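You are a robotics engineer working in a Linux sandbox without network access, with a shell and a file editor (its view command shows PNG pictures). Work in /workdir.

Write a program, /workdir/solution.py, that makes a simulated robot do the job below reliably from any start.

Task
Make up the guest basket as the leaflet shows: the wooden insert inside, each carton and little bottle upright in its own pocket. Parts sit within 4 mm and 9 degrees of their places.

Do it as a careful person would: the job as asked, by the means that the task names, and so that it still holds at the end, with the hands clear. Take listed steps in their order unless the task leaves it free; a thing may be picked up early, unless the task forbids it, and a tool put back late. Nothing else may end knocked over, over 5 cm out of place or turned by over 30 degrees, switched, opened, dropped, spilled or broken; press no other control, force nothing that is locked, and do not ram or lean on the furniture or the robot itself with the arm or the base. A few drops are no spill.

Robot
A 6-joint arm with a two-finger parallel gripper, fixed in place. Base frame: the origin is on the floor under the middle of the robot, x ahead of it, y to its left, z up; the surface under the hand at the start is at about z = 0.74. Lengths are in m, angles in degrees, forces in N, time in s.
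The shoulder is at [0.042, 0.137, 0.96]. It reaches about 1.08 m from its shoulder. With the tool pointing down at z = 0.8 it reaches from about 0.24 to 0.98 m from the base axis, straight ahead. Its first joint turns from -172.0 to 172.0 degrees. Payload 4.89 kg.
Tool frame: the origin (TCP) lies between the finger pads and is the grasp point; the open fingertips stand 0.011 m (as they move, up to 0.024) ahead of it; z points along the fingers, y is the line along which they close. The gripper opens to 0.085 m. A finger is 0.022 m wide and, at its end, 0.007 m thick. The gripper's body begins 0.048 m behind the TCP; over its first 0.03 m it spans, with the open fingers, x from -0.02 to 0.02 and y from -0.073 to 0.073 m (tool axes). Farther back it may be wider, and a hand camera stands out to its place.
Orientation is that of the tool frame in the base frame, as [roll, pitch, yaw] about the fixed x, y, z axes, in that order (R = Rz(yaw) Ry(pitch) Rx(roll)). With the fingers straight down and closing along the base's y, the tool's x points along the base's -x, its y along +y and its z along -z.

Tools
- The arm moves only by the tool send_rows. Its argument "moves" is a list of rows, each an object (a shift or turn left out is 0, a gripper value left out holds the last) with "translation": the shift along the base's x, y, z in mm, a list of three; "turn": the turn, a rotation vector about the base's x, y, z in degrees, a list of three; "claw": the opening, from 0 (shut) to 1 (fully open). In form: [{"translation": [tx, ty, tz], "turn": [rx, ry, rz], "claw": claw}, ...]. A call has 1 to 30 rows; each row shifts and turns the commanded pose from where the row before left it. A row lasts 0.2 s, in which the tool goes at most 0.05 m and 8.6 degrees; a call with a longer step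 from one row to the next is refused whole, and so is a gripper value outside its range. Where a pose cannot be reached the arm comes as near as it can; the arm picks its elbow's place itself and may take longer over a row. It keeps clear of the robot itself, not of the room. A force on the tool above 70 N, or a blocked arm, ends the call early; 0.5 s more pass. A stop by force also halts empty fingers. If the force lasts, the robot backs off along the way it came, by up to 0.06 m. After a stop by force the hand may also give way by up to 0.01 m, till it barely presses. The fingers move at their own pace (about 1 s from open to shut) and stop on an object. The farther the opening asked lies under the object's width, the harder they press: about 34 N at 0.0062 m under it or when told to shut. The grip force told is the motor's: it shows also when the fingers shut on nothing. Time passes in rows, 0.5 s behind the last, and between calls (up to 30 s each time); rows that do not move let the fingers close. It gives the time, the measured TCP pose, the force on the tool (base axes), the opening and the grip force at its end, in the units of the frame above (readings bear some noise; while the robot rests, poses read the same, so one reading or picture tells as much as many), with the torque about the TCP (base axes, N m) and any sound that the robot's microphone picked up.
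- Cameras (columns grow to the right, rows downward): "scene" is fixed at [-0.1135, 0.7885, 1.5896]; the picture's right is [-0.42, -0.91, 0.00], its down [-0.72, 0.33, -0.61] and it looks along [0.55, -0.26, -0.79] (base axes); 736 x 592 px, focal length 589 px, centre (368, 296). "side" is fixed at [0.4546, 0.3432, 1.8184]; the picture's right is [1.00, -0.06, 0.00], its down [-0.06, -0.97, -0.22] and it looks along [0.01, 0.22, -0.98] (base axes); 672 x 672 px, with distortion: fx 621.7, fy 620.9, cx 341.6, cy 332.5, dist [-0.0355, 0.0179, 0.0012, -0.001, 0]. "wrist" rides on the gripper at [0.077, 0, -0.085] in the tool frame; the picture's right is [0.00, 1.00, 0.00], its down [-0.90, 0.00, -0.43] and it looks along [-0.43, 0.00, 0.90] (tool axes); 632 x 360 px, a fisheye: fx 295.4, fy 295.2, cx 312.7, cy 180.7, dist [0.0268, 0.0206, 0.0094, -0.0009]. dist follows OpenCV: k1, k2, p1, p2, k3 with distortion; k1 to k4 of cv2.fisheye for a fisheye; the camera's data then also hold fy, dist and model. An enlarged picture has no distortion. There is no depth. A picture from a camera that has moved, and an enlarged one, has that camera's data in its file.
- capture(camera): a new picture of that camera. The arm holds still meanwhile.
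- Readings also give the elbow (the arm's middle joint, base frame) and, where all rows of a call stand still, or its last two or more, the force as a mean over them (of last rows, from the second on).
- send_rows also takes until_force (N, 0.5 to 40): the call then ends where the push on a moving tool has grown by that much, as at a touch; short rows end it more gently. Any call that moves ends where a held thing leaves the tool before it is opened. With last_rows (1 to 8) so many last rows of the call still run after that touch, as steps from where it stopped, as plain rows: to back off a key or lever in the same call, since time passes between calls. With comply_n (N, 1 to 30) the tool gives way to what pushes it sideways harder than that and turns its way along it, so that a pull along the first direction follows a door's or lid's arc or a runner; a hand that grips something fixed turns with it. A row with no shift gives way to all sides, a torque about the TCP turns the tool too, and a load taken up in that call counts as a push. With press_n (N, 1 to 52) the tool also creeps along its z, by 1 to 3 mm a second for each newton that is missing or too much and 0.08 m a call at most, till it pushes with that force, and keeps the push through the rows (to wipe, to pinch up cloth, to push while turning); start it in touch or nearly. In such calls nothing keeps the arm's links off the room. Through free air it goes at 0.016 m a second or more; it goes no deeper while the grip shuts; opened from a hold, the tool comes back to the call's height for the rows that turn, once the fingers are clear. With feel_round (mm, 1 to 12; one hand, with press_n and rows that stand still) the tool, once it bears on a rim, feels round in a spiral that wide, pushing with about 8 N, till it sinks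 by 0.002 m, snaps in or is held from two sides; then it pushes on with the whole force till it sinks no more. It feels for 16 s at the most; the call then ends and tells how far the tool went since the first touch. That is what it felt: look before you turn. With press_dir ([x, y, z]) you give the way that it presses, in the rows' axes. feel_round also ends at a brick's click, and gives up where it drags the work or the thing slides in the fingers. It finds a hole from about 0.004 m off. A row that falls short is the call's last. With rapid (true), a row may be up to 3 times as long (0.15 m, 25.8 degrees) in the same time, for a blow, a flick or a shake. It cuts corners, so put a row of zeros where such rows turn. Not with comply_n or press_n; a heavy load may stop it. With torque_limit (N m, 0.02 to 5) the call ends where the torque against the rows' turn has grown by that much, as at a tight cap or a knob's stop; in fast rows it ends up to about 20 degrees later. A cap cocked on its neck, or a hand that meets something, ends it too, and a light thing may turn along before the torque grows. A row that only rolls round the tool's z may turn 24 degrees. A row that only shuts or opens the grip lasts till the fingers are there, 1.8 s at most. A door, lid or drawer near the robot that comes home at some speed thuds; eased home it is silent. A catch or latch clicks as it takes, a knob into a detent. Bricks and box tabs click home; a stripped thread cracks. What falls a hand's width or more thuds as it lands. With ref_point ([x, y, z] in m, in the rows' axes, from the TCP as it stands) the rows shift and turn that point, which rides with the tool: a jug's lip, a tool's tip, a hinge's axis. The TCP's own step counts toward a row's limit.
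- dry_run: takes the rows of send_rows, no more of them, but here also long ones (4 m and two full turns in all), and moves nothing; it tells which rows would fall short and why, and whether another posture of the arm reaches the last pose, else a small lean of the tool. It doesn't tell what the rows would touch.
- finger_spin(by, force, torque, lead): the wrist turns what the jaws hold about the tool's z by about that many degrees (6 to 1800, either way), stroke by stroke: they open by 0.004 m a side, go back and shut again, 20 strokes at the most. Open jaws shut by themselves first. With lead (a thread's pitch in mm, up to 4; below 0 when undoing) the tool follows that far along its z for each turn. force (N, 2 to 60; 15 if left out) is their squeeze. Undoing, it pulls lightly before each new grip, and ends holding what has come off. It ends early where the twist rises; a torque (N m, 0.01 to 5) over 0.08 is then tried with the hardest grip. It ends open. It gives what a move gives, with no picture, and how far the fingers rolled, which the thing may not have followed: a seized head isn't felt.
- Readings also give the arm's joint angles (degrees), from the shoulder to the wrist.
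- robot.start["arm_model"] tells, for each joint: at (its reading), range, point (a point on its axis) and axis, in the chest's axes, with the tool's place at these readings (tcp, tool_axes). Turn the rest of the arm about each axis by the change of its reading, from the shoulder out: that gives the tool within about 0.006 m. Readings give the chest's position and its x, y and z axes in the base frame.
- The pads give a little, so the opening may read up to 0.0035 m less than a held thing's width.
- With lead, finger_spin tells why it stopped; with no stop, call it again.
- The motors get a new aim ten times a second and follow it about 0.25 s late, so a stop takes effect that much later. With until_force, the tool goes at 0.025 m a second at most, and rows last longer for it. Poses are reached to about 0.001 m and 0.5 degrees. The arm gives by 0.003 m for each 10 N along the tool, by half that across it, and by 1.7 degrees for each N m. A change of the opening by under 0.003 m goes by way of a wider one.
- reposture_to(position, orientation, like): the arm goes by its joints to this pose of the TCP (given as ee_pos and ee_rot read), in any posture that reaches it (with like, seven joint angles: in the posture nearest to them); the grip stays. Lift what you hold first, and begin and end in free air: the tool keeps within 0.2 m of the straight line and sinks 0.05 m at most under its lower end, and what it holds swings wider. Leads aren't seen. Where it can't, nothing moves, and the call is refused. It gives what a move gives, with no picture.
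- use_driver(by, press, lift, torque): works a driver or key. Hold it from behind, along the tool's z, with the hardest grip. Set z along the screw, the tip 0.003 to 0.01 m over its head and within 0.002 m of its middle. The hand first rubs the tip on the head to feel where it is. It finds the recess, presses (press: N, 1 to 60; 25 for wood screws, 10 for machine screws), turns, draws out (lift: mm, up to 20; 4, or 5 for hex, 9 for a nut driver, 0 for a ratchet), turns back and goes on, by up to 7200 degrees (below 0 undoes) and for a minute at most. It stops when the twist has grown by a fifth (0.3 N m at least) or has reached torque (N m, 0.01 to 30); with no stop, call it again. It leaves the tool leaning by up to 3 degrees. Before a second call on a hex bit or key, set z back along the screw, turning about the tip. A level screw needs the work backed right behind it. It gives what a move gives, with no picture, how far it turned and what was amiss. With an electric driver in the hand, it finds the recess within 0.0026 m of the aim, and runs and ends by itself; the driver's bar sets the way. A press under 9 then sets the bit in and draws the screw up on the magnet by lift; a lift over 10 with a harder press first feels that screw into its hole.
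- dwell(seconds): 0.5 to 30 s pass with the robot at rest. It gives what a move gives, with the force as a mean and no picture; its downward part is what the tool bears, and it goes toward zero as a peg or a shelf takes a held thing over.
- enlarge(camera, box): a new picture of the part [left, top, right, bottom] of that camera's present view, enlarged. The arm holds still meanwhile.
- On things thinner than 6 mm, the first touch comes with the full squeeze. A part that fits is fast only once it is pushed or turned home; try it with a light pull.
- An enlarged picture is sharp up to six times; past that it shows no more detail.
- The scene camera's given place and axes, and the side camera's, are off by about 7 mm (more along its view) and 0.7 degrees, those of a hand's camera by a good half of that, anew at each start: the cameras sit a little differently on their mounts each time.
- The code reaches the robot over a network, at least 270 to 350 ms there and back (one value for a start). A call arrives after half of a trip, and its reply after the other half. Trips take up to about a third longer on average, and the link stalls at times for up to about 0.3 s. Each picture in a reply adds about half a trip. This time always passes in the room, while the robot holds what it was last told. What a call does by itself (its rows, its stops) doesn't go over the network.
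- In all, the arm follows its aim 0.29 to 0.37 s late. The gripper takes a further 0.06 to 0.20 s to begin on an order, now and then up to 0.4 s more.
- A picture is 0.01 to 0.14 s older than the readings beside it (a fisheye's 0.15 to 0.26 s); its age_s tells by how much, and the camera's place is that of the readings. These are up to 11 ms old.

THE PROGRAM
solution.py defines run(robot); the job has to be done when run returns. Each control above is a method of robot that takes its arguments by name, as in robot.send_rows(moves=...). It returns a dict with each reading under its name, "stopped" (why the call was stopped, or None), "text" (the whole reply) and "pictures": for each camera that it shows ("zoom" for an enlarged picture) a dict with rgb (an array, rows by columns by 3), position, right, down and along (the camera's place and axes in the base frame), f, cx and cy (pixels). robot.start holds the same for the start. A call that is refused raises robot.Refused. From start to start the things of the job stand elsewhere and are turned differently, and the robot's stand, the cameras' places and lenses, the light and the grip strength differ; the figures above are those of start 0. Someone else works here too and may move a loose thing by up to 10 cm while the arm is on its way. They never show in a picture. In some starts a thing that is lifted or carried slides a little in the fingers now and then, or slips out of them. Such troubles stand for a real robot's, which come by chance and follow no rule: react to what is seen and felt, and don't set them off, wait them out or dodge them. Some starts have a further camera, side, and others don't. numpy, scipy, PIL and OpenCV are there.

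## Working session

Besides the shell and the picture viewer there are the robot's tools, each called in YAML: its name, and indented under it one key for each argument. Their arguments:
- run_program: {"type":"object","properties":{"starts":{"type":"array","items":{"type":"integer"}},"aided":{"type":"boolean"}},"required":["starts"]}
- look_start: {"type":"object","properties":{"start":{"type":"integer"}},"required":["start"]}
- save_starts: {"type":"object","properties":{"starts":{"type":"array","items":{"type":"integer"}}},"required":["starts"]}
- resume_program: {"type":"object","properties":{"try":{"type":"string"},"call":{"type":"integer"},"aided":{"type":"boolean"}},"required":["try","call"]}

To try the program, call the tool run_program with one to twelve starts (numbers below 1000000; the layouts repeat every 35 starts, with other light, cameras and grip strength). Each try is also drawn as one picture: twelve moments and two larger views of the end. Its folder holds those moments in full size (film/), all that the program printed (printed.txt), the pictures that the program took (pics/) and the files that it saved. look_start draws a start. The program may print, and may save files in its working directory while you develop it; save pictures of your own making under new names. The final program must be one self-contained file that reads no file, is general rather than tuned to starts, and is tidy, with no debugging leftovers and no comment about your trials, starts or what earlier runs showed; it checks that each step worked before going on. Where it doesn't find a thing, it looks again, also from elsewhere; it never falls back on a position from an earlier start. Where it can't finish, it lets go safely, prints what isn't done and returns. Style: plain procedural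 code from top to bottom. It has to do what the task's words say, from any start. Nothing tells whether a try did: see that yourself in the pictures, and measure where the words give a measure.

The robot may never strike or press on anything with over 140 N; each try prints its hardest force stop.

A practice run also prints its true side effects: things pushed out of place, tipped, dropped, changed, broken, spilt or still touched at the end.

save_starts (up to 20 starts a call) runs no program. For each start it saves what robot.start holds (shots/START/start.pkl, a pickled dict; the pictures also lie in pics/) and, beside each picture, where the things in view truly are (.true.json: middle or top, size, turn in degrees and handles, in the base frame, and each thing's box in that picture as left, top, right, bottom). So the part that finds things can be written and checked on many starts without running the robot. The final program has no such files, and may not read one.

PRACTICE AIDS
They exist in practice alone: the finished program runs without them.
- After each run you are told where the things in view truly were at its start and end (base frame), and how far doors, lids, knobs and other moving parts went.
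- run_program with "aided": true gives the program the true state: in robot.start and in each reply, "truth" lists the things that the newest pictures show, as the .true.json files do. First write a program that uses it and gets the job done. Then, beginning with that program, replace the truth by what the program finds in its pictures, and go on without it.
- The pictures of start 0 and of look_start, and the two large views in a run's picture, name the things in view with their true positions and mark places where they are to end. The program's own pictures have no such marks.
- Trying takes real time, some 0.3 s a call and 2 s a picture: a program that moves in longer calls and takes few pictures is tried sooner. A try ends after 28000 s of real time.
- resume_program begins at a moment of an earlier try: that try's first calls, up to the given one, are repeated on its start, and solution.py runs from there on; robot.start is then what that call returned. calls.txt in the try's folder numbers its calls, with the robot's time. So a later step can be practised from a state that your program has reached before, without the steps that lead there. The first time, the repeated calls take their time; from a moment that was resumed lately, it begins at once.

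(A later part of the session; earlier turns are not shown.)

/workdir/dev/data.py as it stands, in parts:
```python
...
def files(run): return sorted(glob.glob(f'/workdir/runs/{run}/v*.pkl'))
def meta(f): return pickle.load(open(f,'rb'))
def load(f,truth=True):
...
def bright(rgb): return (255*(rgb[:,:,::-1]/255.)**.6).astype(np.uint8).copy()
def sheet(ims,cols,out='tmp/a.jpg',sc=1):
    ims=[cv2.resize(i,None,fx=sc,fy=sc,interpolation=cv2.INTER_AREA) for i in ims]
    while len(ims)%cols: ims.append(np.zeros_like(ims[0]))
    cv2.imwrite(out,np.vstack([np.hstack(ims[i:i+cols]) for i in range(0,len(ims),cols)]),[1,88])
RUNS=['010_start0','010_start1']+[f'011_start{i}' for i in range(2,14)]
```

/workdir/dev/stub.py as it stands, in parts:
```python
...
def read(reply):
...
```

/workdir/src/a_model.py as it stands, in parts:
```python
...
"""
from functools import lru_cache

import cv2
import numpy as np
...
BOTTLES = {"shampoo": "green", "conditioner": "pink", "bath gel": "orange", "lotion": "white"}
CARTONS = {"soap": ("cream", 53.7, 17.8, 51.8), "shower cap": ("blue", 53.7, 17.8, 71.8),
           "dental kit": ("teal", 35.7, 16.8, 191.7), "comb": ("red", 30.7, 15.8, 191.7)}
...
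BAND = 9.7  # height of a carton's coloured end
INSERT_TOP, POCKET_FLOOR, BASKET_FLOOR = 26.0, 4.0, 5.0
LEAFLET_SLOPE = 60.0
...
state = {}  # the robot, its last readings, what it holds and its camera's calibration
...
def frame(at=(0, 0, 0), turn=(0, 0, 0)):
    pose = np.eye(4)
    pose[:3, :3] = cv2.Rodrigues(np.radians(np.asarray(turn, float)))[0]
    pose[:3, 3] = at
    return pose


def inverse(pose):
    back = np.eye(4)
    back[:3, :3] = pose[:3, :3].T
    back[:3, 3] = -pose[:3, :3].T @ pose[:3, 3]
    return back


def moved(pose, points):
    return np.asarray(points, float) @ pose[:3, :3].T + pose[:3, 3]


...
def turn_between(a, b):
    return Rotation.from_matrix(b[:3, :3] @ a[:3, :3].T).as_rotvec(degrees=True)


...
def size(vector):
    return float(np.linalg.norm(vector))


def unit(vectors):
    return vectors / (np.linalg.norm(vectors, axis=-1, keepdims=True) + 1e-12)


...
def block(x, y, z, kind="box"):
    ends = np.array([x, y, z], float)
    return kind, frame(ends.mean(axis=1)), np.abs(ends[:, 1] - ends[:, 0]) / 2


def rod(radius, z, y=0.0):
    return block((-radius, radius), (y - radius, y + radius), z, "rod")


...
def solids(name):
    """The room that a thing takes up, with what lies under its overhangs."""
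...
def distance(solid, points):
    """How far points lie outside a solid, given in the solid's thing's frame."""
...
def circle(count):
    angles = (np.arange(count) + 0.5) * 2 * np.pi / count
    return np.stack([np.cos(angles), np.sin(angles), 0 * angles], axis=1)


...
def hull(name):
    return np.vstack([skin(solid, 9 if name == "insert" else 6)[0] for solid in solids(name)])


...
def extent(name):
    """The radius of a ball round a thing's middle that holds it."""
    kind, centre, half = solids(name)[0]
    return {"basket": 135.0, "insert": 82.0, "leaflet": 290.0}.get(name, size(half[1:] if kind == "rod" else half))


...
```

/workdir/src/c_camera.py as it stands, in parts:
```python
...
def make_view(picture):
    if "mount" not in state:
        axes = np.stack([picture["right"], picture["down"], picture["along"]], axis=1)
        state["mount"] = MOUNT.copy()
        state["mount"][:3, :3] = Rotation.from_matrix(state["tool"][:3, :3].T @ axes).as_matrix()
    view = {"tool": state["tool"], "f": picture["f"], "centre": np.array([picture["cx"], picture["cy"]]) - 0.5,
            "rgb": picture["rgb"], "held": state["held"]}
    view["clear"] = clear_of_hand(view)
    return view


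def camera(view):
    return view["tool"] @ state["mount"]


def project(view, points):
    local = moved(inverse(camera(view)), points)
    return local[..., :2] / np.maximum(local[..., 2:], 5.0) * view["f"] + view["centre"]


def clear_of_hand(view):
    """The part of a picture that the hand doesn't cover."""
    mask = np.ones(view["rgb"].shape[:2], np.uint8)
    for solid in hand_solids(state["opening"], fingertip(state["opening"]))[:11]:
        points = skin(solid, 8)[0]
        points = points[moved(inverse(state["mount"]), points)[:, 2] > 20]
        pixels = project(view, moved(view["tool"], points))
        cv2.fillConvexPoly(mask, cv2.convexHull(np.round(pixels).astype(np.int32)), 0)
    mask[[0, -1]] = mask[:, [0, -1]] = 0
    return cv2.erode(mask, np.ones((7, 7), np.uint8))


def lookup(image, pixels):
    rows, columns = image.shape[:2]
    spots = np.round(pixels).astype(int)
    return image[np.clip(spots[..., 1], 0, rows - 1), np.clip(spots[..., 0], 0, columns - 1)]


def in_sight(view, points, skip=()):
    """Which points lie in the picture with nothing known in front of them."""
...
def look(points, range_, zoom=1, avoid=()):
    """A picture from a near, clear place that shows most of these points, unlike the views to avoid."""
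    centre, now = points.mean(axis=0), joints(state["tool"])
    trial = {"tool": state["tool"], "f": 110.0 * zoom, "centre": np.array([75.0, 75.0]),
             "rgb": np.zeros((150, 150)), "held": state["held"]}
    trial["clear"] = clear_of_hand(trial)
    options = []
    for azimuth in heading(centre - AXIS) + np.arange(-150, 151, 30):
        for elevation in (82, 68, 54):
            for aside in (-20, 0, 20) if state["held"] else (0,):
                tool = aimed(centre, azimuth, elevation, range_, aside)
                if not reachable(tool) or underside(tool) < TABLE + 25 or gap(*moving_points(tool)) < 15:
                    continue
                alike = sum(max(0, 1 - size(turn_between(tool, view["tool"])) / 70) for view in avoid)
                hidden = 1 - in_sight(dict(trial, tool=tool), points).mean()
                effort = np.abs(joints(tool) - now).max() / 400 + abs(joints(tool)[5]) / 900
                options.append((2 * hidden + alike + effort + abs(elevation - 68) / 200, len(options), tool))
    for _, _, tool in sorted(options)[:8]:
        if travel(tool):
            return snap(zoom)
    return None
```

```bash
cd /workdir; cat > src/c2_looks.py <<'E'


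# ---------------------------------------------------------------- what things look like

# Each colour as logarithms against the table's white: its range of brightness, its palest and its
# deepest tint (red over green, green over blue), and how far a tint may stray from those.
COLOURS = {
    "white": (-1.0, 0.5, 0.0, 0.0, 0.03, 0.07, 0.05), "dark": (-4.0, -1.15, 0.0, -0.02, 0.22, 0.27, 0.09),
    "cream": (-0.8, 0.2, 0.035, 0.13, 0.06, 0.22, 0.035), "blue": (-1.8, -0.2, -0.2, -0.25, -0.4, -0.5, 0.12),
    "teal": (-2.0, -0.3, -0.35, 0.0, -0.9, 0.03, 0.12), "red": (-1.9, -0.3, 0.5, 0.12, 0.9, 0.28, 0.11),
    "green": (-2.2, -0.5, -0.06, 0.3, -0.22, 0.9, 0.1), "pink": (-1.9, -0.2, 0.28, -0.05, 0.52, -0.15, 0.09),
    "orange": (-2.0, -0.3, 0.28, 0.45, 0.38, 1.05, 0.06), "wood": (-1.4, -0.3, 0.14, 0.17, 0.21, 0.33, 0.05),
    "cane": (-1.6, -0.2, 0.17, 0.42, 0.28, 1.0, 0.07), "handle": (-1.2, -0.1, 0.1, 0.24, 0.18, 0.52, 0.05),
    "print": (-4.0, -0.55, 0.0, 0.0, 0.2, 0.3, 0.2)}
DOTS = {"green": (-26.35, -13.4, -64.65, -32.9), "pink": (-9.3, -28.0, -22.95, -68.9),
        "orange": (9.3, -28.0, 22.95, -68.9), "white": (26.35, -13.4, 64.65, -32.9)}
DRAWINGS = [(-150, 193, 30), (-50, 193, 30), (50, 193, 30), (149, 193, 30), (-27, 58, 36), (125, 65, 52)]


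def tones(rgb):
    logs = np.log(cv2.GaussianBlur(rgb.astype(np.float32), (0, 0), 0.8) + 6)
    dimmest = logs.min(axis=2)
    low, high = np.percentile(dimmest, (88, 97))
    logs -= np.median(logs[(dimmest >= low) & (dimmest <= high)], axis=0)
    return np.dstack([logs.mean(axis=2), logs[..., 0] - logs[..., 1], logs[..., 1] - logs[..., 2]])


def likeness(view, colour):
    """How well each pixel goes with a colour, from 0 to 1."""
    if colour not in view:
        low, high, *tints, stray = COLOURS[colour]
        light, tint = view["tones"][..., 0], view["tones"][..., 1:] - np.float32(tints[:2])
        deeper = np.float32(tints[2:]) - np.float32(tints[:2])
        tint -= np.clip(tint @ deeper / (deeper @ deeper), 0, 1)[..., None] * deeper
        off = (tint ** 2).sum(axis=2) / stray ** 2 + (light - np.clip(light, low, high)) ** 2 / 0.3 ** 2
        view[colour] = (1 / (1 + off ** 2)).astype(np.float16)
    return view[colour]


@lru_cache(None)
def painted(name):
    """A thing as boxes and rods, each with its colour; the one that tells it apart comes first."""
    if name in BOTTLES:
        parts = [(rod(12.1, (0.4, 39.3)), BOTTLES[name]), (rod(11.6, (39.3, 55)), "dark")]
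        return parts[::-1] if BOTTLES[name] == "white" else parts
    if name in CARTONS:
        colour, width, depth, height = CARTONS[name]
        section = (-width / 2, width / 2), (-depth / 2, depth / 2)
        return [(block(*section, (height - BAND, height)), colour), (block(*section, (0, height - BAND)), "dark")]
    if name == "insert":
        return [(rod(79, (0, INSERT_TOP)), "wood")]
    if name == "basket":
        return [(("rod", frame((107.2 * s, 4.5 * s, 82), (0, 0, -8.2)) @ frame(turn=(90, 0, 0)),
                  np.array([7, 7, 36.9])), "handle") for s in (-1, 1)]
    return [(solids(name)[0], "white")]


def edge(points, face, beyond, outward, along):
    """Rows for points on an edge, which shows where its face is seen and the face beyond it is not."""
    return np.stack(np.broadcast_arrays(points, face, beyond, outward, along), axis=-2).reshape(-1, 5, 3)


def crease(points, face, beyond):
    face, beyond = np.broadcast_arrays(face, beyond)
    return edge(points, face, beyond, unit(face + beyond), unit(np.cross(face, beyond)))


def stripe(points, face, outward):
    return edge(points, face, -np.asarray(face), outward, np.cross(face, outward))


def flanks(centres, first, second, radius, facets):
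    """The edges of a round bar, as those of one with many facets."""
    def normal(angles):
        return first[:, None] * np.cos(angles)[:, None] + second[:, None] * np.sin(angles)[:, None]

    angles, half = np.arange(facets) * 2 * np.pi / facets, np.pi / facets
    points = centres[:, None] + radius * normal(angles)
    return np.vstack([crease(points, normal(angles + s), normal(angles - s)) for s in (-half, half)])


def spaced(half, spacing):
    count = max(2, round(2 * half / spacing))
    return ((np.arange(count) + 0.5) / count * 2 - 1)[:, None] * half


def edges_of(solid, spacing, facets):
    kind, pose, half = solid
    x, y, z = axes = np.eye(3)
    rows = []
    if kind == "box":
        for i, j, k in permutations(range(3)):
            for face, beyond in product((axes[i], -axes[i]), (axes[j], -axes[j])):
                rows.append(crease((face + beyond) * half + spaced(half[k], spacing) * axes[k], face, beyond))
    else:
        ring = circle(max(10, round(2 * np.pi * half[0] / spacing)))
        for end in (z, -z):
            rows += [crease(ring * half[0] + end * half, *pair) for pair in ((end, ring), (ring, end))]
        rows.append(flanks(spaced(half[2], spacing) * z, x[None], y[None], half[0], facets))
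    rows = np.vstack(rows) @ pose[:3, :3].T
    rows[:, 0] += pose[:3, 3]
    return rows


@lru_cache(None)
def edges(name, fine):
    """All of a thing's edges, as (colour on their inner side, rows)."""
    spacing = (2.5 if fine else 7) * max(1, extent(name) / 60) ** 0.6
    facets, up, found = 32 if fine else 8, np.array([0, 0, 1.0]), []
    for solid, colour in painted(name):
        rows = edges_of(solid, spacing, facets)
        for other, _ in painted(name):
            if other is not solid:
                rows = rows[distance(other, rows[:, 0] + rows[:, 1] - rows[:, 2]) > 0]
                joined = distance(other, rows[:, 0] - rows[:, 1] + rows[:, 2]) < 0
                rows[joined] = stripe(rows[joined, 0], rows[joined, 1], rows[joined, 2])
        found.append((colour, rows))
    ring = circle(16 if fine else 4)
    if name == "insert":
        for colour, (x, y, outer_x, outer_y) in DOTS.items():
            found.append((colour, np.vstack([stripe(ring * 5.5 + (x, y, INSERT_TOP), up, ring),
                                             stripe(ring * 4.5 + (outer_x, outer_y, INSERT_TOP), up, ring)])))
    if name == "basket":
        ring = circle(120 if fine else 32)
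        rows = flanks(ring * 104.5 + 58 * up, ring, up[None], 5.5, facets // 2 + 4)
        found = [("handle", np.vstack([rows for _, rows in found])),
                 ("cane", rows[np.hypot(rows[:, 0, 0], rows[:, 0, 1]) > 106])]
    if name == "leaflet":
        board, ring = frame(turn=(LEAFLET_SLOPE, 0, 0))[:3, :3], circle(8)
        rows = [stripe(ring * radius + (x, y, 1), up, ring) for x, y, radius in DRAWINGS]
        found = found if fine else [("print", np.vstack(rows) @ board.T)] + found
    return found
E
cat > src/c3_fit.py <<'E'


# ---------------------------------------------------------------- fitting a thing's edges to pictures

def dots(a, b):
    return np.einsum("...i,...i->...", a, b)


def sampled(image, pixels):
    return cv2.remap(image, pixels.astype(np.float32), None, cv2.INTER_LINEAR, borderMode=cv2.BORDER_REPLICATE)


def edges_seen(name, pose, view, reach):
    """For each point of a thing's edges that should show, the likeliest edges in the picture near it."""
    groups = edges(name, True)
    rows = np.vstack([rows for _, rows in groups]) @ pose[:3, :3].T
    group = np.concatenate([np.full(len(rows), index) for index, (_, rows) in enumerate(groups)])
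    rows[:, 0] += pose[:3, 3]
    sight = unit(camera(view)[:3, 3] - rows[:, 0])
    used = (dots(sight, rows[:, 1]) > 0) & (dots(sight, rows[:, 2]) <= 0) & (np.abs(dots(sight, rows[:, 4])) < 0.96)
    used &= np.abs(dots(sight, rows[:, 3])) < 0.97
    used[used] = in_sight(view, rows[used, 0], skip=() if name == "insert" else (name,))
    if used.sum() < 4:
        return None
    points, outward, along, group = rows[used, 0], rows[used, 3], rows[used, 4], group[used]
    pixels = project(view, points)
    along = unit(project(view, points + 0.1 * along) - pixels)
    across = along[:, ::-1] * (1, -1)
    across *= np.sign(dots(across, project(view, points + 0.1 * outward) - pixels))[:, None]
    local = moved(inverse(camera(view)), points)
    scale = view["f"] / local[:, 2]

    steps = np.arange(-1, 2 * int(min(34, reach * np.median(scale) + 5)) + 2)
    steps = steps - steps.mean()
    lines = pixels[:, None] + across[:, None] * steps[:, None]
    profile = sum(sampled(view["soft"], lines + along[:, None] * side) for side in (-1.5, 0, 1.5)) / 3
    slope = np.linalg.norm(profile[:, 2:] - profile[:, :-2], axis=2)
    before, here, after = slope[:, :-2], slope[:, 1:-1], slope[:, 2:]
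    offsets = steps[2:-2] + np.clip((after - before) / (2 * (2 * here - before - after) + 1e-6), -0.5, 0.5)
    contrast = here / (np.linalg.norm(profile[:, 2:-2], axis=2) + 30)
    inside, outside = np.zeros((2, *here.shape))
    for index, (colour, _) in enumerate(groups):
        mine = group == index
        inside[mine] = lookup(likeness(view, colour), lines[mine, 2:-2] - 2.5 * across[mine, None])
        outside[mine] = lookup(likeness(view, colour), lines[mine, 2:-2] + 2.5 * across[mine, None])
    weights = (here > before) & (here >= after) & (lookup(view["clear"], lines[:, 2:-2]) > 0)
    weights = weights * contrast ** 2 / (contrast ** 2 + 0.07 ** 2) * (0.12 + 0.88 * inside) * (1 - 0.65 * outside)
    best = np.argsort(-weights, axis=1)[:, :4]
    rate = np.c_[across, -dots(across, local[:, :2]) / local[:, 2]] * scale[:, None]
    return {"points": points, "local": local, "rate": rate, "world rate": rate @ camera(view)[:3, :3].T,
            "scale": scale, "group": group, "offsets": np.take_along_axis(offsets, best, 1),
            "weights": np.take_along_axis(weights, best, 1)}


def fit(name, pose, views, pivot, spread, reach=4.0, mount_spread=(0,) * 6):
    """Move a thing till its edges lie on those in the pictures. Gives the pose and the edges found there.

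    The spreads tell how far it, and the camera on its mount, may be off: along and about the pivot's axes.
    """
    spreads, total = np.array([*spread, *mount_spread], float), np.zeros(12)
    for blur in (reach, reach / 2, reach / 4, 0.3, 0):
        seen = [found for found in (edges_seen(name, pose, view, 2 * blur) for view in views) if found]
        if not seen:
            return pose, None
        seen = {key: np.concatenate([found[key] for found in seen]) for key in seen[0]}
        if not blur:
            return pose, seen
        rate, arm = seen["world rate"] @ pivot[:3, :3], moved(inverse(pivot), seen["points"])
        slopes = np.c_[rate, np.radians(np.cross(arm, rate)),
                       -seen["rate"], -np.radians(np.cross(seen["local"], seen["rate"]))] * spreads
        step = np.zeros(12)
        for width in np.geomspace(blur, blur / 2, 6):
            sigma = np.hypot(width * seen["scale"], 0.7)[:, None]
            odds = seen["weights"] * np.exp(-((seen["offsets"] - (slopes @ step)[:, None]) / sigma) ** 2 / 2)
            odds /= (odds.sum(axis=1, keepdims=True) + 0.06) * 3 * sigma ** 2
            normal = (slopes * odds.sum(axis=1)[:, None]).T @ slopes + np.eye(12)
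            step = np.linalg.solve(normal, slopes.T @ (odds * seen["offsets"]).sum(axis=1) - total)
        total += step
        step *= spreads
        pose = pivot @ frame(step[:3], step[3:6]) @ inverse(pivot) @ pose
        state["mount"] = state["mount"] @ frame(step[6:9], step[9:])


def support(seen):
    """The share of a thing's edges that the pictures bear out."""
    if seen is None:
        return 0.0
    near = np.abs(seen["offsets"]) < 1 + 0.5 * seen["scale"][:, None]
    return float(np.minimum((seen["weights"] * near).max(axis=1) / 0.3, 1).mean())
E
python3 - <<'E'
s=open('/workdir/src/a_model.py').read()
s=s.replace("from functools import lru_cache\n","from functools import lru_cache\nfrom itertools import permutations, product\n")
open('/workdir/src/a_model.py','w').write(s)
s=open('/workdir/src/c_camera.py').read()
s=s.replace('''"rgb": picture["rgb"], "held": state["held"]}
    view["clear"] = clear_of_hand(view)''','''"held": state["held"], "tones": tones(picture["rgb"]),
            "soft": cv2.GaussianBlur(picture["rgb"].astype(np.float32), (0, 0), 0.7)}
    view["clear"] = clear_of_hand(view, picture["rgb"].shape[:2])''')
s=s.replace("def clear_of_hand(view):","def clear_of_hand(view, shape):").replace('np.ones(view["rgb"].shape[:2], np.uint8)','np.ones(shape, np.uint8)')
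s=s.replace('''np.array([75.0, 75.0]),
             "rgb": np.zeros((150, 150)), "held": state["held"]}
    trial["clear"] = clear_of_hand(trial)''','''np.array([75.0, 75.0]), "held": state["held"]}
    trial["clear"] = clear_of_hand(trial, (150, 150))''')
open('/workdir/src/c_camera.py','w').write(s)
E
cat >> dev/data.py <<'E'
def draw(v,name,pose,im=None,k=1):
    im=bright(v['rgb']) if im is None else im
    s=edges_seen(name,pose,v,0)
    if s:
        g=np.minimum((s['weights']*(np.abs(s['offsets'])<1+.5*s['scale'][:,None])).max(1)/.3,1)
        for u,q in zip(project(v,s['points']),g): cv2.circle(im,tuple(int(round(x*16)) for x in u*k+(k-1)/2),16,(0,int(255*q),int(255*(1-q))),-1,cv2.LINE_AA,4)
    return im
def crop(v,name,pose,size_=300,pad=1.25):
    u=project(v,moved(pose,hull(name) if name not in('basket',) else circle(12)*125+(0,0,60))); c=(u.min(0)+u.max(0))/2; h=max(20,min(316,(u.max(0)-u.min(0)).max()/2*pad)); k=size_/2/h
    M=np.array([[k,0,size_/2-k*c[0]],[0,k,size_/2-k*c[1]]]); im=cv2.warpAffine(bright(v['rgb']),M,(size_,size_),flags=cv2.INTER_CUBIC)
    s=edges_seen(name,pose,v,0)
    if s:
        g=np.minimum((s['weights']*(np.abs(s['offsets'])<1+.5*s['scale'][:,None])).max(1)/.3,1)
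        for p,q in zip(project(v,s['points'])@M[:,:2].T+M[:,2],g): cv2.circle(im,tuple(int(round(x*16)) for x in p),14,(0,int(255*q),int(255*(1-q))),-1,cv2.LINE_AA,4)
    return im
def label(im,t): cv2.putText(im,t,(3,13),0,0.42,(0,0,0),3); cv2.putText(im,t,(3,13),0,0.42,(0,255,255),1); return im
def offs(a,b):
    return np.r_[a[:3,3]-b[:3,3],turn_between(b,a)]
E
cat > tmp/cal1.py <<'E'
exec(open('dev/data.py').read())
ims=[]; M={}
for run in RUNS:
    state.pop('mount',None)
    F=[f for f in files(run)[:13] if meta(f)['tag'] in('calibrate','look_calibrate')]
    V=[load(f) for f in F]; p0=V[-1]['d']['true']['insert']; V=[v for v in V if size((v['d']['true']['insert']-p0)[:3,3])<2]
    m0=state['mount'].copy(); t0=time.time()
    p,s=fit('insert',p0,V,p0,(5,5,0,0,0,3),8,(5,5,5,.5,.5,.5))
    m1=offs(inverse(m0)@state['mount'],np.eye(4))
    p,s=fit('insert',p,V,p,(5,5,0,0,0,3),1.5,(5,5,5,.5,.5,.5))
    near=np.abs(s['offsets'])<1.5; o=np.where(near,s['offsets'],np.nan); k=(s['weights']*near).argmax(1); o=o[np.arange(len(o)),k]
    print(run,len(V),'mount',offs(inverse(m0)@state['mount'],np.eye(4)),'chg %.2f'%np.abs(m1-offs(inverse(m0)@state['mount'],np.eye(4))).max(),'ins',offs(p,p0)[[0,1,5]],'sup %.2f rms %.2f'%(support(s),np.sqrt(np.nanmean(o**2))),'%.1fs'%(time.time()-t0))
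    M[run]=state['mount']; ims.append(label(crop(V[-1],'insert',p),run))
pickle.dump(M,open('tmp/mounts.pkl','wb')); sheet(ims,5)
E
export OMP_NUM_THREADS=1 OPENBLAS_NUM_THREADS=1; python3 tmp/cal1.py
```

```text
010_start0 3 mount [ 0.93 -2.25 -5.87  0.16  0.2  -0.63] chg 0.12 ins [-0.33 -0.44  0.14] sup 0.88 rms 0.38 0.5s
010_start1 5 mount [ 1.54  2.77 -2.54  0.21  0.15  0.12] chg 0.02 ins [ 0.3  -0.2  -0.21] sup 0.95 rms 0.34 0.7s
011_start2 5 mount [-0.46  0.76  1.83  0.34  0.16  0.01] chg 0.02 ins [-0.08  0.01 -0.05] sup 0.98 rms 0.28 0.7s
011_start3 5 mount [-1.08 -0.8   6.54  0.4  -0.02  0.59] chg 0.10 ins [-0.06  0.01 -0.89] sup 0.98 rms 0.27 0.6s
011_start4 5 mount [-2.79 -0.04  2.41  0.28 -0.1   0.39] chg 0.03 ins [ 0.35  0.08 -0.53] sup 0.95 rms 0.34 0.7s
011_start5 2 mount [-1.07 -1.89  0.66  0.2   0.4  -0.11] chg 0.10 ins [-0.6   1.47  0.87] sup 0.96 rms 0.37 0.2s
011_start6 5 mount [-0.29  2.04 -6.06 -0.52 -0.26 -0.26] chg 0.05 ins [ 0.34 -0.45  0.39] sup 0.97 rms 0.29 0.7s
011_start7 5 mount [-1.33  2.47 -6.23  0.42 -0.16  0.19] chg 0.02 ins [ 0.09 -0.37 -0.69] sup 0.97 rms 0.34 0.6s
011_start8 5 mount [-3.94 -0.77 -3.06  0.31 -0.32  0.32] chg 0.06 ins [0.42 0.08 0.  ] sup 0.97 rms 0.28 0.6s
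011_start9 5 mount [ 4.28 -2.37 -6.9  -0.39 -0.18 -0.27] chg 0.04 ins [ 0.5 -0.1 -0.3] sup 0.96 rms 0.32 0.7s
011_start10 5 mount [ 2.11 -0.74 -7.18  0.19 -0.12  0.32] chg 0.05 ins [-0.57 -0.1  -0.52] sup 0.97 rms 0.28 0.7s
011_start11 5 mount [-4.19  0.36 -6.9   0.12  0.42 -0.12] chg 0.03 ins [ 0.23 -0.37  0.25] sup 0.97 rms 0.36 0.7s
011_start12 5 mount [-3.11  0.73 -5.08 -0.16  0.29  0.48] chg 0.07 ins [ 0.21 -0.25 -0.05] sup 0.96 rms 0.31 0.7s
011_start13 5 mount [ 0.99 -2.16 -2.47 -0.47 -0.37  0.12] chg 0.01 ins [ 0.27  0.34 -0.4 ] sup 0.95 rms 0.36 0.6s
```

```bash
cd /workdir; wc -l src/* dev/*; cat src/a_model.py
```

```text
  281 src/a_model.py
  107 src/b_motion.py
  132 src/c2_looks.py
   89 src/c3_fit.py
   97 src/c_camera.py
  155 src/d_plan.py
  136 src/f_task.py
   93 dev/base.py
   47 dev/data.py
   72 dev/stub.py
   35 dev/t1.py
 1244 total
"""Make up the guest basket: the insert, then the bottles, the small cartons and the long cartons.

Lengths are in mm and angles in degrees. A pose is a 4 x 4 matrix in the base frame. Each thing has
its origin in the middle of its foot, z up along it and x along its width.
"""
from functools import lru_cache
from itertools import permutations, product

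import cv2
import numpy as np
from scipy.spatial.transform import Rotation

TABLE = 740.0
CARRY = TABLE + 102.0  # nothing that stands on the table reaches this high, the leaflet aside

BOTTLES = {"shampoo": "green", "conditioner": "pink", "bath gel": "orange", "lotion": "white"}
CARTONS = {"soap": ("cream", 53.7, 17.8, 51.8), "shower cap": ("blue", 53.7, 17.8, 71.8),
           "dental kit": ("teal", 35.7, 16.8, 191.7), "comb": ("red", 30.7, 15.8, 191.7)}
POCKETS = {"shampoo": (-47, -24), "conditioner": (-16, -48), "bath gel": (16, -48), "lotion": (47, -24),
           "soap": (-41, 12), "shower cap": (41, 12), "dental kit": (-22.5, 48), "comb": (20.5, 48)}
STEPS = [["insert"], ["shampoo", "conditioner", "bath gel", "lotion"], ["soap", "shower cap"],
         ["dental kit", "comb"]]
BAND = 9.7  # height of a carton's coloured end
INSERT_TOP, POCKET_FLOOR, BASKET_FLOOR = 26.0, 4.0, 5.0
LEAFLET_SLOPE = 60.0

world = {}  # the pose of each thing whose place is known
state = {}  # the robot, its last readings, what it holds and its camera's calibration


# ---------------------------------------------------------------- poses

def frame(at=(0, 0, 0), turn=(0, 0, 0)):
    pose = np.eye(4)
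    pose[:3, :3] = cv2.Rodrigues(np.radians(np.asarray(turn, float)))[0]
    pose[:3, 3] = at
    return pose


def inverse(pose):
    back = np.eye(4)
    back[:3, :3] = pose[:3, :3].T
    back[:3, 3] = -pose[:3, :3].T @ pose[:3, 3]
    return back


def moved(pose, points):
    return np.asarray(points, float) @ pose[:3, :3].T + pose[:3, 3]


def shifted(pose, by):
    pose = pose.copy()
    pose[:3, 3] += by
    return pose


def raised(pose, by):
    return shifted(pose, (0, 0, by))


def turn_between(a, b):
    return Rotation.from_matrix(b[:3, :3] @ a[:3, :3].T).as_rotvec(degrees=True)


def between(a, b, part):
    pose = frame(turn=turn_between(a, b) * part) @ a
    pose[:3, 3] = a[:3, 3] + (b[:3, 3] - a[:3, 3]) * part
    return pose


def size(vector):
    return float(np.linalg.norm(vector))


def unit(vectors):
    return vectors / (np.linalg.norm(vectors, axis=-1, keepdims=True) + 1e-12)


def wrapped(angle, period=360.0):
    return (angle + period / 2) % period - period / 2


def heading(vector):
    return float(np.degrees(np.arctan2(vector[1], vector[0])))


def lean(a, b=np.eye(4)):
    """The angle between the z axes of two poses."""
    return float(np.degrees(np.arccos(np.clip(a[:3, 2] @ b[:3, 2], -1, 1))))


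# ---------------------------------------------------------------- the arm

AXIS = np.array([60.0, 0.0, 960.0])
UPPER_ARM, FOREARM, OFFSET, WRIST, HAND = 425.0, 392.0, 134.0, 100.0, 242.0
LOWEST = np.array([-165, -90, 13, -60, 15, -170])
HIGHEST = np.array([165, 108, 150, 265, 165, 170])
DOWN = frame(turn=(0, 180, 0))


def joints(tool):
    """The six joint angles for a pose of the tool, with the elbow up; None if it is out of range."""
    z = tool[:3, 2]
    wrist = tool[:3, 3] - HAND * z - AXIS
    span = np.hypot(wrist[0], wrist[1])
    if span < 2 * OFFSET:
        return None
    swing = np.arctan2(wrist[1], wrist[0]) - np.arcsin(OFFSET / span)
    out = np.array([np.cos(swing), np.sin(swing), 0])
    pitch = np.arctan2(-z @ out, -z[2])
    a, b = wrist @ out - WRIST * np.cos(pitch), wrist[2] + WRIST * np.sin(pitch)
    cosine = (a * a + b * b - UPPER_ARM ** 2 - FOREARM ** 2) / (2 * UPPER_ARM * FOREARM)
    if abs(cosine) > 1:
        return None
    elbow = np.arccos(cosine)
    shoulder = np.arctan2(a, b) - np.arctan2(FOREARM * np.sin(elbow), UPPER_ARM + FOREARM * cosine)
    back = np.array([0, 0, np.sin(pitch)]) - out * np.cos(pitch)
    roll = np.arctan2(-back @ tool[:3, 1], back @ tool[:3, 0])
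    side = np.arccos(np.clip(z[1] * out[0] - z[0] * out[1], -1, 1))
    return np.degrees([swing, shoulder, elbow, shoulder + elbow - pitch, side, roll])


def reachable(tool, slack=0.0):
    angles = joints(tool)
    return angles is not None and (angles > LOWEST - slack).all() and (angles < HIGHEST + slack).all()


def arm_frames(angles):
    """The poses of the elbow, the two wrist housings and the tool."""
    elbow = frame(AXIS, (0, 0, angles[0])) @ frame(turn=(0, angles[1], 0)) @ frame((0, 0, UPPER_ARM))
    first = elbow @ frame(turn=(0, angles[2], 0)) @ frame((0, 0, FOREARM), (0, -angles[3], 0))
    second = first @ frame((0, OFFSET, 0), (90 - angles[4], 0, 0))
    return elbow, first, second, second @ frame((WRIST, 0, -HAND)) @ DOWN @ frame(turn=(0, 0, angles[5]))


# ---------------------------------------------------------------- shapes

def is_long(name):
    return name in CARTONS and CARTONS[name][3] > 100


def block(x, y, z, kind="box"):
    ends = np.array([x, y, z], float)
    return kind, frame(ends.mean(axis=1)), np.abs(ends[:, 1] - ends[:, 0]) / 2


def rod(radius, z, y=0.0):
    return block((-radius, radius), (y - radius, y + radius), z, "rod")


@lru_cache(None)
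def solids(name):
    """The room that a thing takes up, with what lies under its overhangs."""
    if name in BOTTLES:
        return [rod(12.1, (0, 55))]
    if name in CARTONS:
        _, width, depth, height = CARTONS[name]
        return [block((-width / 2, width / 2), (-depth / 2, depth / 2), (0, height))]
    if name == "insert":
        return [rod(79, (0, INSERT_TOP)), rod(9.5, (INSERT_TOP, 66), 12)]
    if name == "basket":
        handles = [("box", frame((107 * s, 4.5 * s, 44.5), (0, 0, -8)), np.array([8.0, 45, 44.5])) for s in (-1, 1)]
        return [("bowl", frame((0, 0, 32)), np.array([110.0, 110, 32]))] + handles
    board = frame(turn=(LEAFLET_SLOPE, 0, 0)) @ frame((0, 152, -2))
    stand = [block((-210, 210), (y, 193), (0, y * 1.7)) for y in (40, 80, 120)]
    return [("box", board, np.array([210.0, 152, 3]))] + stand


def fingertip(opening):
    """How far the fingertips stand ahead of the TCP."""
    return float(np.sqrt(57.0 ** 2 - (opening / 2 - 5.5) ** 2) - 32.5)


def hand_solids(opening, tip):
    """The fingers first, then the rest of the hand, in the tool frame."""
    half = opening / 2
    parts = []
    for x, y, z in [((-11, 11), (half, half + 7), (tip - 38, tip)),
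                    ((-7.5, 7.5), (half + 7, half + 13.5), (tip - 42, tip - 6)),
                    ((-16, 16), (half, half + 33), (tip - 58, tip - 41)),
                    ((-18, 18), (min(half, 10), half / 2 + 52), (-65, tip - 58)),
                    ((-15, 15), (30, half / 5 + 66), (-97, -65))]:
        parts += [block(x, y, z), block(x, (-y[0], -y[1]), z)]
    return parts + [block((-20, 20), (-40, 40), (-105, -48)), rod(39, (-215, -100)),
                    block((-56, -30), (-17, 17), (-124, -81)), block((38, 70), (-10, 10), (-128, -100)),
                    ("box", frame((83, 0, -97), (0, -25.5, 0)), np.array([13.0, 14, 13]))]


def distance(solid, points):
    """How far points lie outside a solid, given in the solid's thing's frame."""
    kind, pose, half = solid
    local = (points - pose[:3, 3]) @ pose[:3, :3]
    if kind == "bowl":
        section = np.stack([np.hypot(local[:, 0], local[:, 1]), local[:, 2] + 32], axis=1)
        outline = np.array([[0, 0], [86, 0], [96, 25], [104.5, 58], [104.5, 0]])
        gaps = []
        for a, b in zip(outline, outline[1:]):
            along = np.clip((section - a) @ (b - a) / ((b - a) @ (b - a)), 0, 1)
            gaps.append(np.linalg.norm(section - a - along[:, None] * (b - a), axis=1))
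        return np.min(gaps, axis=0) - BASKET_FLOOR
    over = np.abs(local) - half
    if kind == "rod":
        over = np.stack([np.hypot(local[:, 0], local[:, 1]) - half[0], over[:, 2]], axis=1)
    return np.linalg.norm(np.maximum(over, 0), axis=1) + np.minimum(over.max(axis=1), 0)


def skin(solid, spacing):
    """Points on the surface of a box or rod, with their normals."""
    kind, pose, half = solid
    grids = [np.linspace(-h, h, int(2 * h / spacing) + 2) for h in half]
    points, normals = [], []
    for axis in range(3) if kind == "box" else [2]:
        for sign in (-1, 1):
            face = np.stack(np.meshgrid(*[[sign * half[axis]] if k == axis else grids[k] for k in range(3)]), -1)
            face = face.reshape(-1, 3)
            if kind == "rod":
                face = face[np.hypot(face[:, 0], face[:, 1]) < half[0]]
            points.append(face)
            normals.append(np.tile(np.eye(3)[axis] * sign, (len(face), 1)))
    if kind == "rod":
        ring = circle(int(2 * np.pi * half[0] / spacing) + 4)
        points += [ring * half[0] + (0, 0, z) for z in grids[2]]
        normals += [ring] * len(grids[2])
    return moved(pose, np.vstack(points)), np.vstack(normals) @ pose[:3, :3].T


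def circle(count):
    angles = (np.arange(count) + 0.5) * 2 * np.pi / count
    return np.stack([np.cos(angles), np.sin(angles), 0 * angles], axis=1)


@lru_cache(None)
def hull(name):
    return np.vstack([skin(solid, 9 if name == "insert" else 6)[0] for solid in solids(name)])


@lru_cache(None)
def hand_hull(opening, width):
    """Points on the hand as it closes from the opening to the width, each with a margin of its own."""
    points, margins = [], []
    for index, solid in enumerate(hand_solids(opening, fingertip(width))):
        points.append(skin(solid, 5 if index < 4 else 13)[0])
        margins.append(np.full(len(points[-1]), 0.0 if index < 4 else 2.0 if index < 6 else 5.0))
    return np.vstack(points), np.concatenate(margins)


def middle(name, pose):
    kind, centre, half = solids(name)[0]
    return moved(pose, centre[:3, 3])


@lru_cache(None)
def extent(name):
    """The radius of a ball round a thing's middle that holds it."""
    kind, centre, half = solids(name)[0]
    return {"basket": 135.0, "insert": 82.0, "leaflet": 290.0}.get(name, size(half[1:] if kind == "rod" else half))


def gap_to(name, pose, points, margins=0.0):
    """The least distance of points, less their margins, to a thing; 20 if it is more."""
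    away = points - middle(name, pose)
    near = np.einsum("ij,ij->i", away, away) < (extent(name) + 20 + margins) ** 2
    if not near.any():
        return 20.0
    local = moved(inverse(pose), points[near])
    margins = np.broadcast_to(margins, len(points))[near]
    return min([20.0] + [float((distance(solid, local) - margins).min()) for solid in solids(name)])


def gap(points, margins=0.0, skip=()):
    return min([20.0] + [gap_to(name, pose, points, margins) for name, pose in world.items() if name not in skip])


def robot_points(tool, opening, width):
    """Points on the hand and the lower arm, with their margins."""
    points, margins = hand_hull(round(opening), round(width))
    elbow, first, second, _ = arm_frames(joints(tool))
    links = np.vstack([moved(first, [(0, y, 0) for y in (-25, 25, 75)]),
                       moved(second, [(x, 0, 0) for x in (-25, 25, 60)] + [(WRIST, 0, z) for z in (-25, 25)]),
                       np.linspace(first[:3, 3], elbow[:3, 3], 6)[1:]])
    return np.vstack([moved(tool, points), links]), np.concatenate([margins, np.full(len(links), 60.0)])
```

```bash
cd /workdir; cat src/b_motion.py src/c_camera.py
```

```text
# ---------------------------------------------------------------- moving

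def read(reply):
    state["tool"] = frame(np.array(reply["ee_pos"]) * 1000,
                          Rotation.from_euler("xyz", reply["ee_rot"], degrees=True).as_rotvec(degrees=True))
    state["opening"] = reply["opening"] * 1000
    state["force"] = np.array(reply["force"])
    state["squeeze"] = reply["grasp_force"]
    return reply["stopped"]


def paced(leg, step):
    """Poses along a leg, one for each row, easing in and out."""
    efforts = [max(size(b[:3, 3] - a[:3, 3]) / step, size(turn_between(a, b)) / min(7.5, step / 2))
               for a, b in zip(leg, leg[1:])]
    marks = np.concatenate([[0], np.cumsum(efforts)]) + np.arange(len(leg)) * 1e-9
    count = 1
    while True:
        speeds = np.minimum(1, 0.4 * np.minimum(np.arange(count) + 1, count - np.arange(count)))
        if speeds.sum() >= marks[-1]:
            break
        count += 1
    spots = np.interp(np.cumsum(speeds) / speeds.sum() * marks[-1], marks, np.arange(len(leg)))
    return [between(leg[min(int(s), len(leg) - 2)], leg[min(int(s), len(leg) - 2) + 1],
                    s - min(int(s), len(leg) - 2)) for s in spots]


def follow(legs, step=44.0, opening=None, **options):
    """Go along the legs, each a list of poses. Gives the reason if the arm was stopped."""
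    poses = [state["tool"]]
    for leg in legs:
        poses += paced([poses[-1]] + list(leg), step)
    rows = [{"translation": (b[:3, 3] - a[:3, 3]).tolist(), "turn": turn_between(a, b).tolist()}
            for a, b in zip(poses, poses[1:])]
    if opening is not None:
        rows[0]["claw"] = opening / 85
    if not options:
        rows.append({"translation": [0, 0, 0]})
    for first in range(0, len(rows), 30):
        stopped = read(state["robot"].send_rows(moves=rows[first:first + 30], **options))
        if stopped:
            return stopped
    return None


def settle(target, point=(0, 0, 0), within=0.45):
    """Bring the tool to a nearby pose, till a point that rides with it is closely in place."""
    for _ in range(4):
        off = size(moved(state["tool"], point) - moved(target, point))
        if off < within and size(turn_between(state["tool"], target)) < 0.4:
            break
        if follow([[target]], step=20):
            break


def feel(target, force, step=5.0):
    """Go straight to a pose, stopping at a touch. True if nothing was touched."""
    return not follow([[target]], step=step, until_force=force)


def set_fingers(opening):
    read(state["robot"].send_rows(moves=[{"claw": float(np.clip(opening / 85, 0, 1))}]))


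def moving_points(tool):
    """Points on the robot and on what it holds."""
    points, margins = robot_points(tool, state["opening"], state["opening"])
    if not state["held"]:
        return points, margins
    load = moved(tool @ state["grip"], hull(state["held"]))
    return np.vstack([points, load]), np.concatenate([margins, np.zeros(len(load))])


def underside(tool):
    points, margins = moving_points(tool)
    return float((points[:, 2] - margins).min())


def route(target):
    """Up, across and down to a pose, as low as is clear; None if there is no such way."""
    start, end = joints(state["tool"]), joints(target)
    if start is None or end is None:
        return None
    count = int(max(np.abs(end - start).max() / 5, size(target[:3, 3] - state["tool"][:3, 3]) / 20)) + 2
    for lift in (0, 30, 60, 115, 170, 230, 300):
        way = []
        for part in np.linspace(0, 1, count):
            pose = arm_frames(start + (end - start) * part)[3]
            pose = raised(pose, max(0, CARRY + lift - underside(pose)))
            if not reachable(pose, slack=4) or gap(*moving_points(pose)) < 8:
                break
            way.append(pose)
        else:
            return [way[:1], way[1:], [target]]
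    return None


def travel(target, opening=None):
    """Go to a pose over everything on the table. True if the tool got there."""
    legs = route(target)
    if legs is None:
        return False
    ends = [state["tool"]] + [leg[-1] for leg in legs]
    legs = [leg for leg, a, b in zip(legs, ends, ends[1:]) if len(leg) > 1 or size(b[:3, 3] - a[:3, 3]) > 0.5]
    return not follow(legs or [[target]], 36 if state["held"] else 44, opening)


# ---------------------------------------------------------------- the hand's camera

MOUNT = frame((77, 0, -84.5), (0, -25.5, 0)) @ frame(turn=(0, 0, 90))  # as built; calibrate() improves on it


def snap(zoom=1):
    """An undistorted picture of the middle of the hand camera's view."""
    rows, columns = state["robot"].start["pictures"]["wrist"]["rgb"].shape[:2]
    half = rows // (2 * zoom)
    box = [columns // 2 - half, rows // 2 - half, columns // 2 + half, rows // 2 + half]
    return make_view(state["robot"].enlarge(camera="wrist", box=box)["pictures"]["zoom"])


def make_view(picture):
    if "mount" not in state:
        axes = np.stack([picture["right"], picture["down"], picture["along"]], axis=1)
        state["mount"] = MOUNT.copy()
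        state["mount"][:3, :3] = Rotation.from_matrix(state["tool"][:3, :3].T @ axes).as_matrix()
    view = {"tool": state["tool"], "f": picture["f"], "centre": np.array([picture["cx"], picture["cy"]]) - 0.5,
            "held": state["held"], "tones": tones(picture["rgb"]),
            "soft": cv2.GaussianBlur(picture["rgb"].astype(np.float32), (0, 0), 0.7)}
    view["clear"] = clear_of_hand(view, picture["rgb"].shape[:2])
    return view


def camera(view):
    return view["tool"] @ state["mount"]


def project(view, points):
    local = moved(inverse(camera(view)), points)
    return local[..., :2] / np.maximum(local[..., 2:], 5.0) * view["f"] + view["centre"]


def clear_of_hand(view, shape):
    """The part of a picture that the hand doesn't cover."""
    mask = np.ones(shape, np.uint8)
    for solid in hand_solids(state["opening"], fingertip(state["opening"]))[:11]:
        points = skin(solid, 8)[0]
        points = points[moved(inverse(state["mount"]), points)[:, 2] > 20]
        pixels = project(view, moved(view["tool"], points))
        cv2.fillConvexPoly(mask, cv2.convexHull(np.round(pixels).astype(np.int32)), 0)
    mask[[0, -1]] = mask[:, [0, -1]] = 0
    return cv2.erode(mask, np.ones((7, 7), np.uint8))


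def lookup(image, pixels):
    rows, columns = image.shape[:2]
    spots = np.round(pixels).astype(int)
    return image[np.clip(spots[..., 1], 0, rows - 1), np.clip(spots[..., 0], 0, columns - 1)]


def in_sight(view, points, skip=()):
    """Which points lie in the picture with nothing known in front of them."""
    seen = lookup(view["clear"], project(view, points)) > 0
    things = dict(world, **({view["held"]: view["tool"] @ state["grip"]} if view["held"] else {}))
    ways = unit(camera(view)[:3, 3] - points)
    for name, pose in things.items():
        passing = np.linalg.norm(np.cross(middle(name, pose) - points, ways), axis=1) < extent(name)
        tested = np.flatnonzero(seen & passing)
        if name in skip or not len(tested):
            continue
        rays = points[tested, None] + ways[tested, None] * np.arange(2, 260, 5.0)[:, None]
        local = moved(inverse(pose), rays.reshape(-1, 3))
        depth = np.min([distance(solid, local) for solid in solids(name)], axis=0)
        seen[tested] = depth.reshape(len(tested), -1).min(axis=1) > -0.3
    return seen


def aimed(point, azimuth, elevation, range_, aside=0.0):
    """The tool's pose that has the camera look at a point, from the given direction and range."""
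    eye = frame(point, (0, 0, azimuth)) @ frame(turn=(0, elevation - 90, 0)) @ frame((0, 0, range_))
    return eye @ DOWN @ frame(turn=(0, 0, 90)) @ frame(turn=(0, aside, 0)) @ inverse(MOUNT)


def look(points, range_, zoom=1, avoid=()):
    """A picture from a near, clear place that shows most of these points, unlike the views to avoid."""
    centre, now = points.mean(axis=0), joints(state["tool"])
    trial = {"tool": state["tool"], "f": 110.0 * zoom, "centre": np.array([75.0, 75.0]), "held": state["held"]}
    trial["clear"] = clear_of_hand(trial, (150, 150))
    options = []
    for azimuth in heading(centre - AXIS) + np.arange(-150, 151, 30):
        for elevation in (82, 68, 54):
            for aside in (-20, 0, 20) if state["held"] else (0,):
                tool = aimed(centre, azimuth, elevation, range_, aside)
                if not reachable(tool) or underside(tool) < TABLE + 25 or gap(*moving_points(tool)) < 15:
                    continue
                alike = sum(max(0, 1 - size(turn_between(tool, view["tool"])) / 70) for view in avoid)
                hidden = 1 - in_sight(dict(trial, tool=tool), points).mean()
                effort = np.abs(joints(tool) - now).max() / 400 + abs(joints(tool)[5]) / 900
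                options.append((2 * hidden + alike + effort + abs(elevation - 68) / 200, len(options), tool))
    for _, _, tool in sorted(options)[:8]:
        if travel(tool):
            return snap(zoom)
    return None
```

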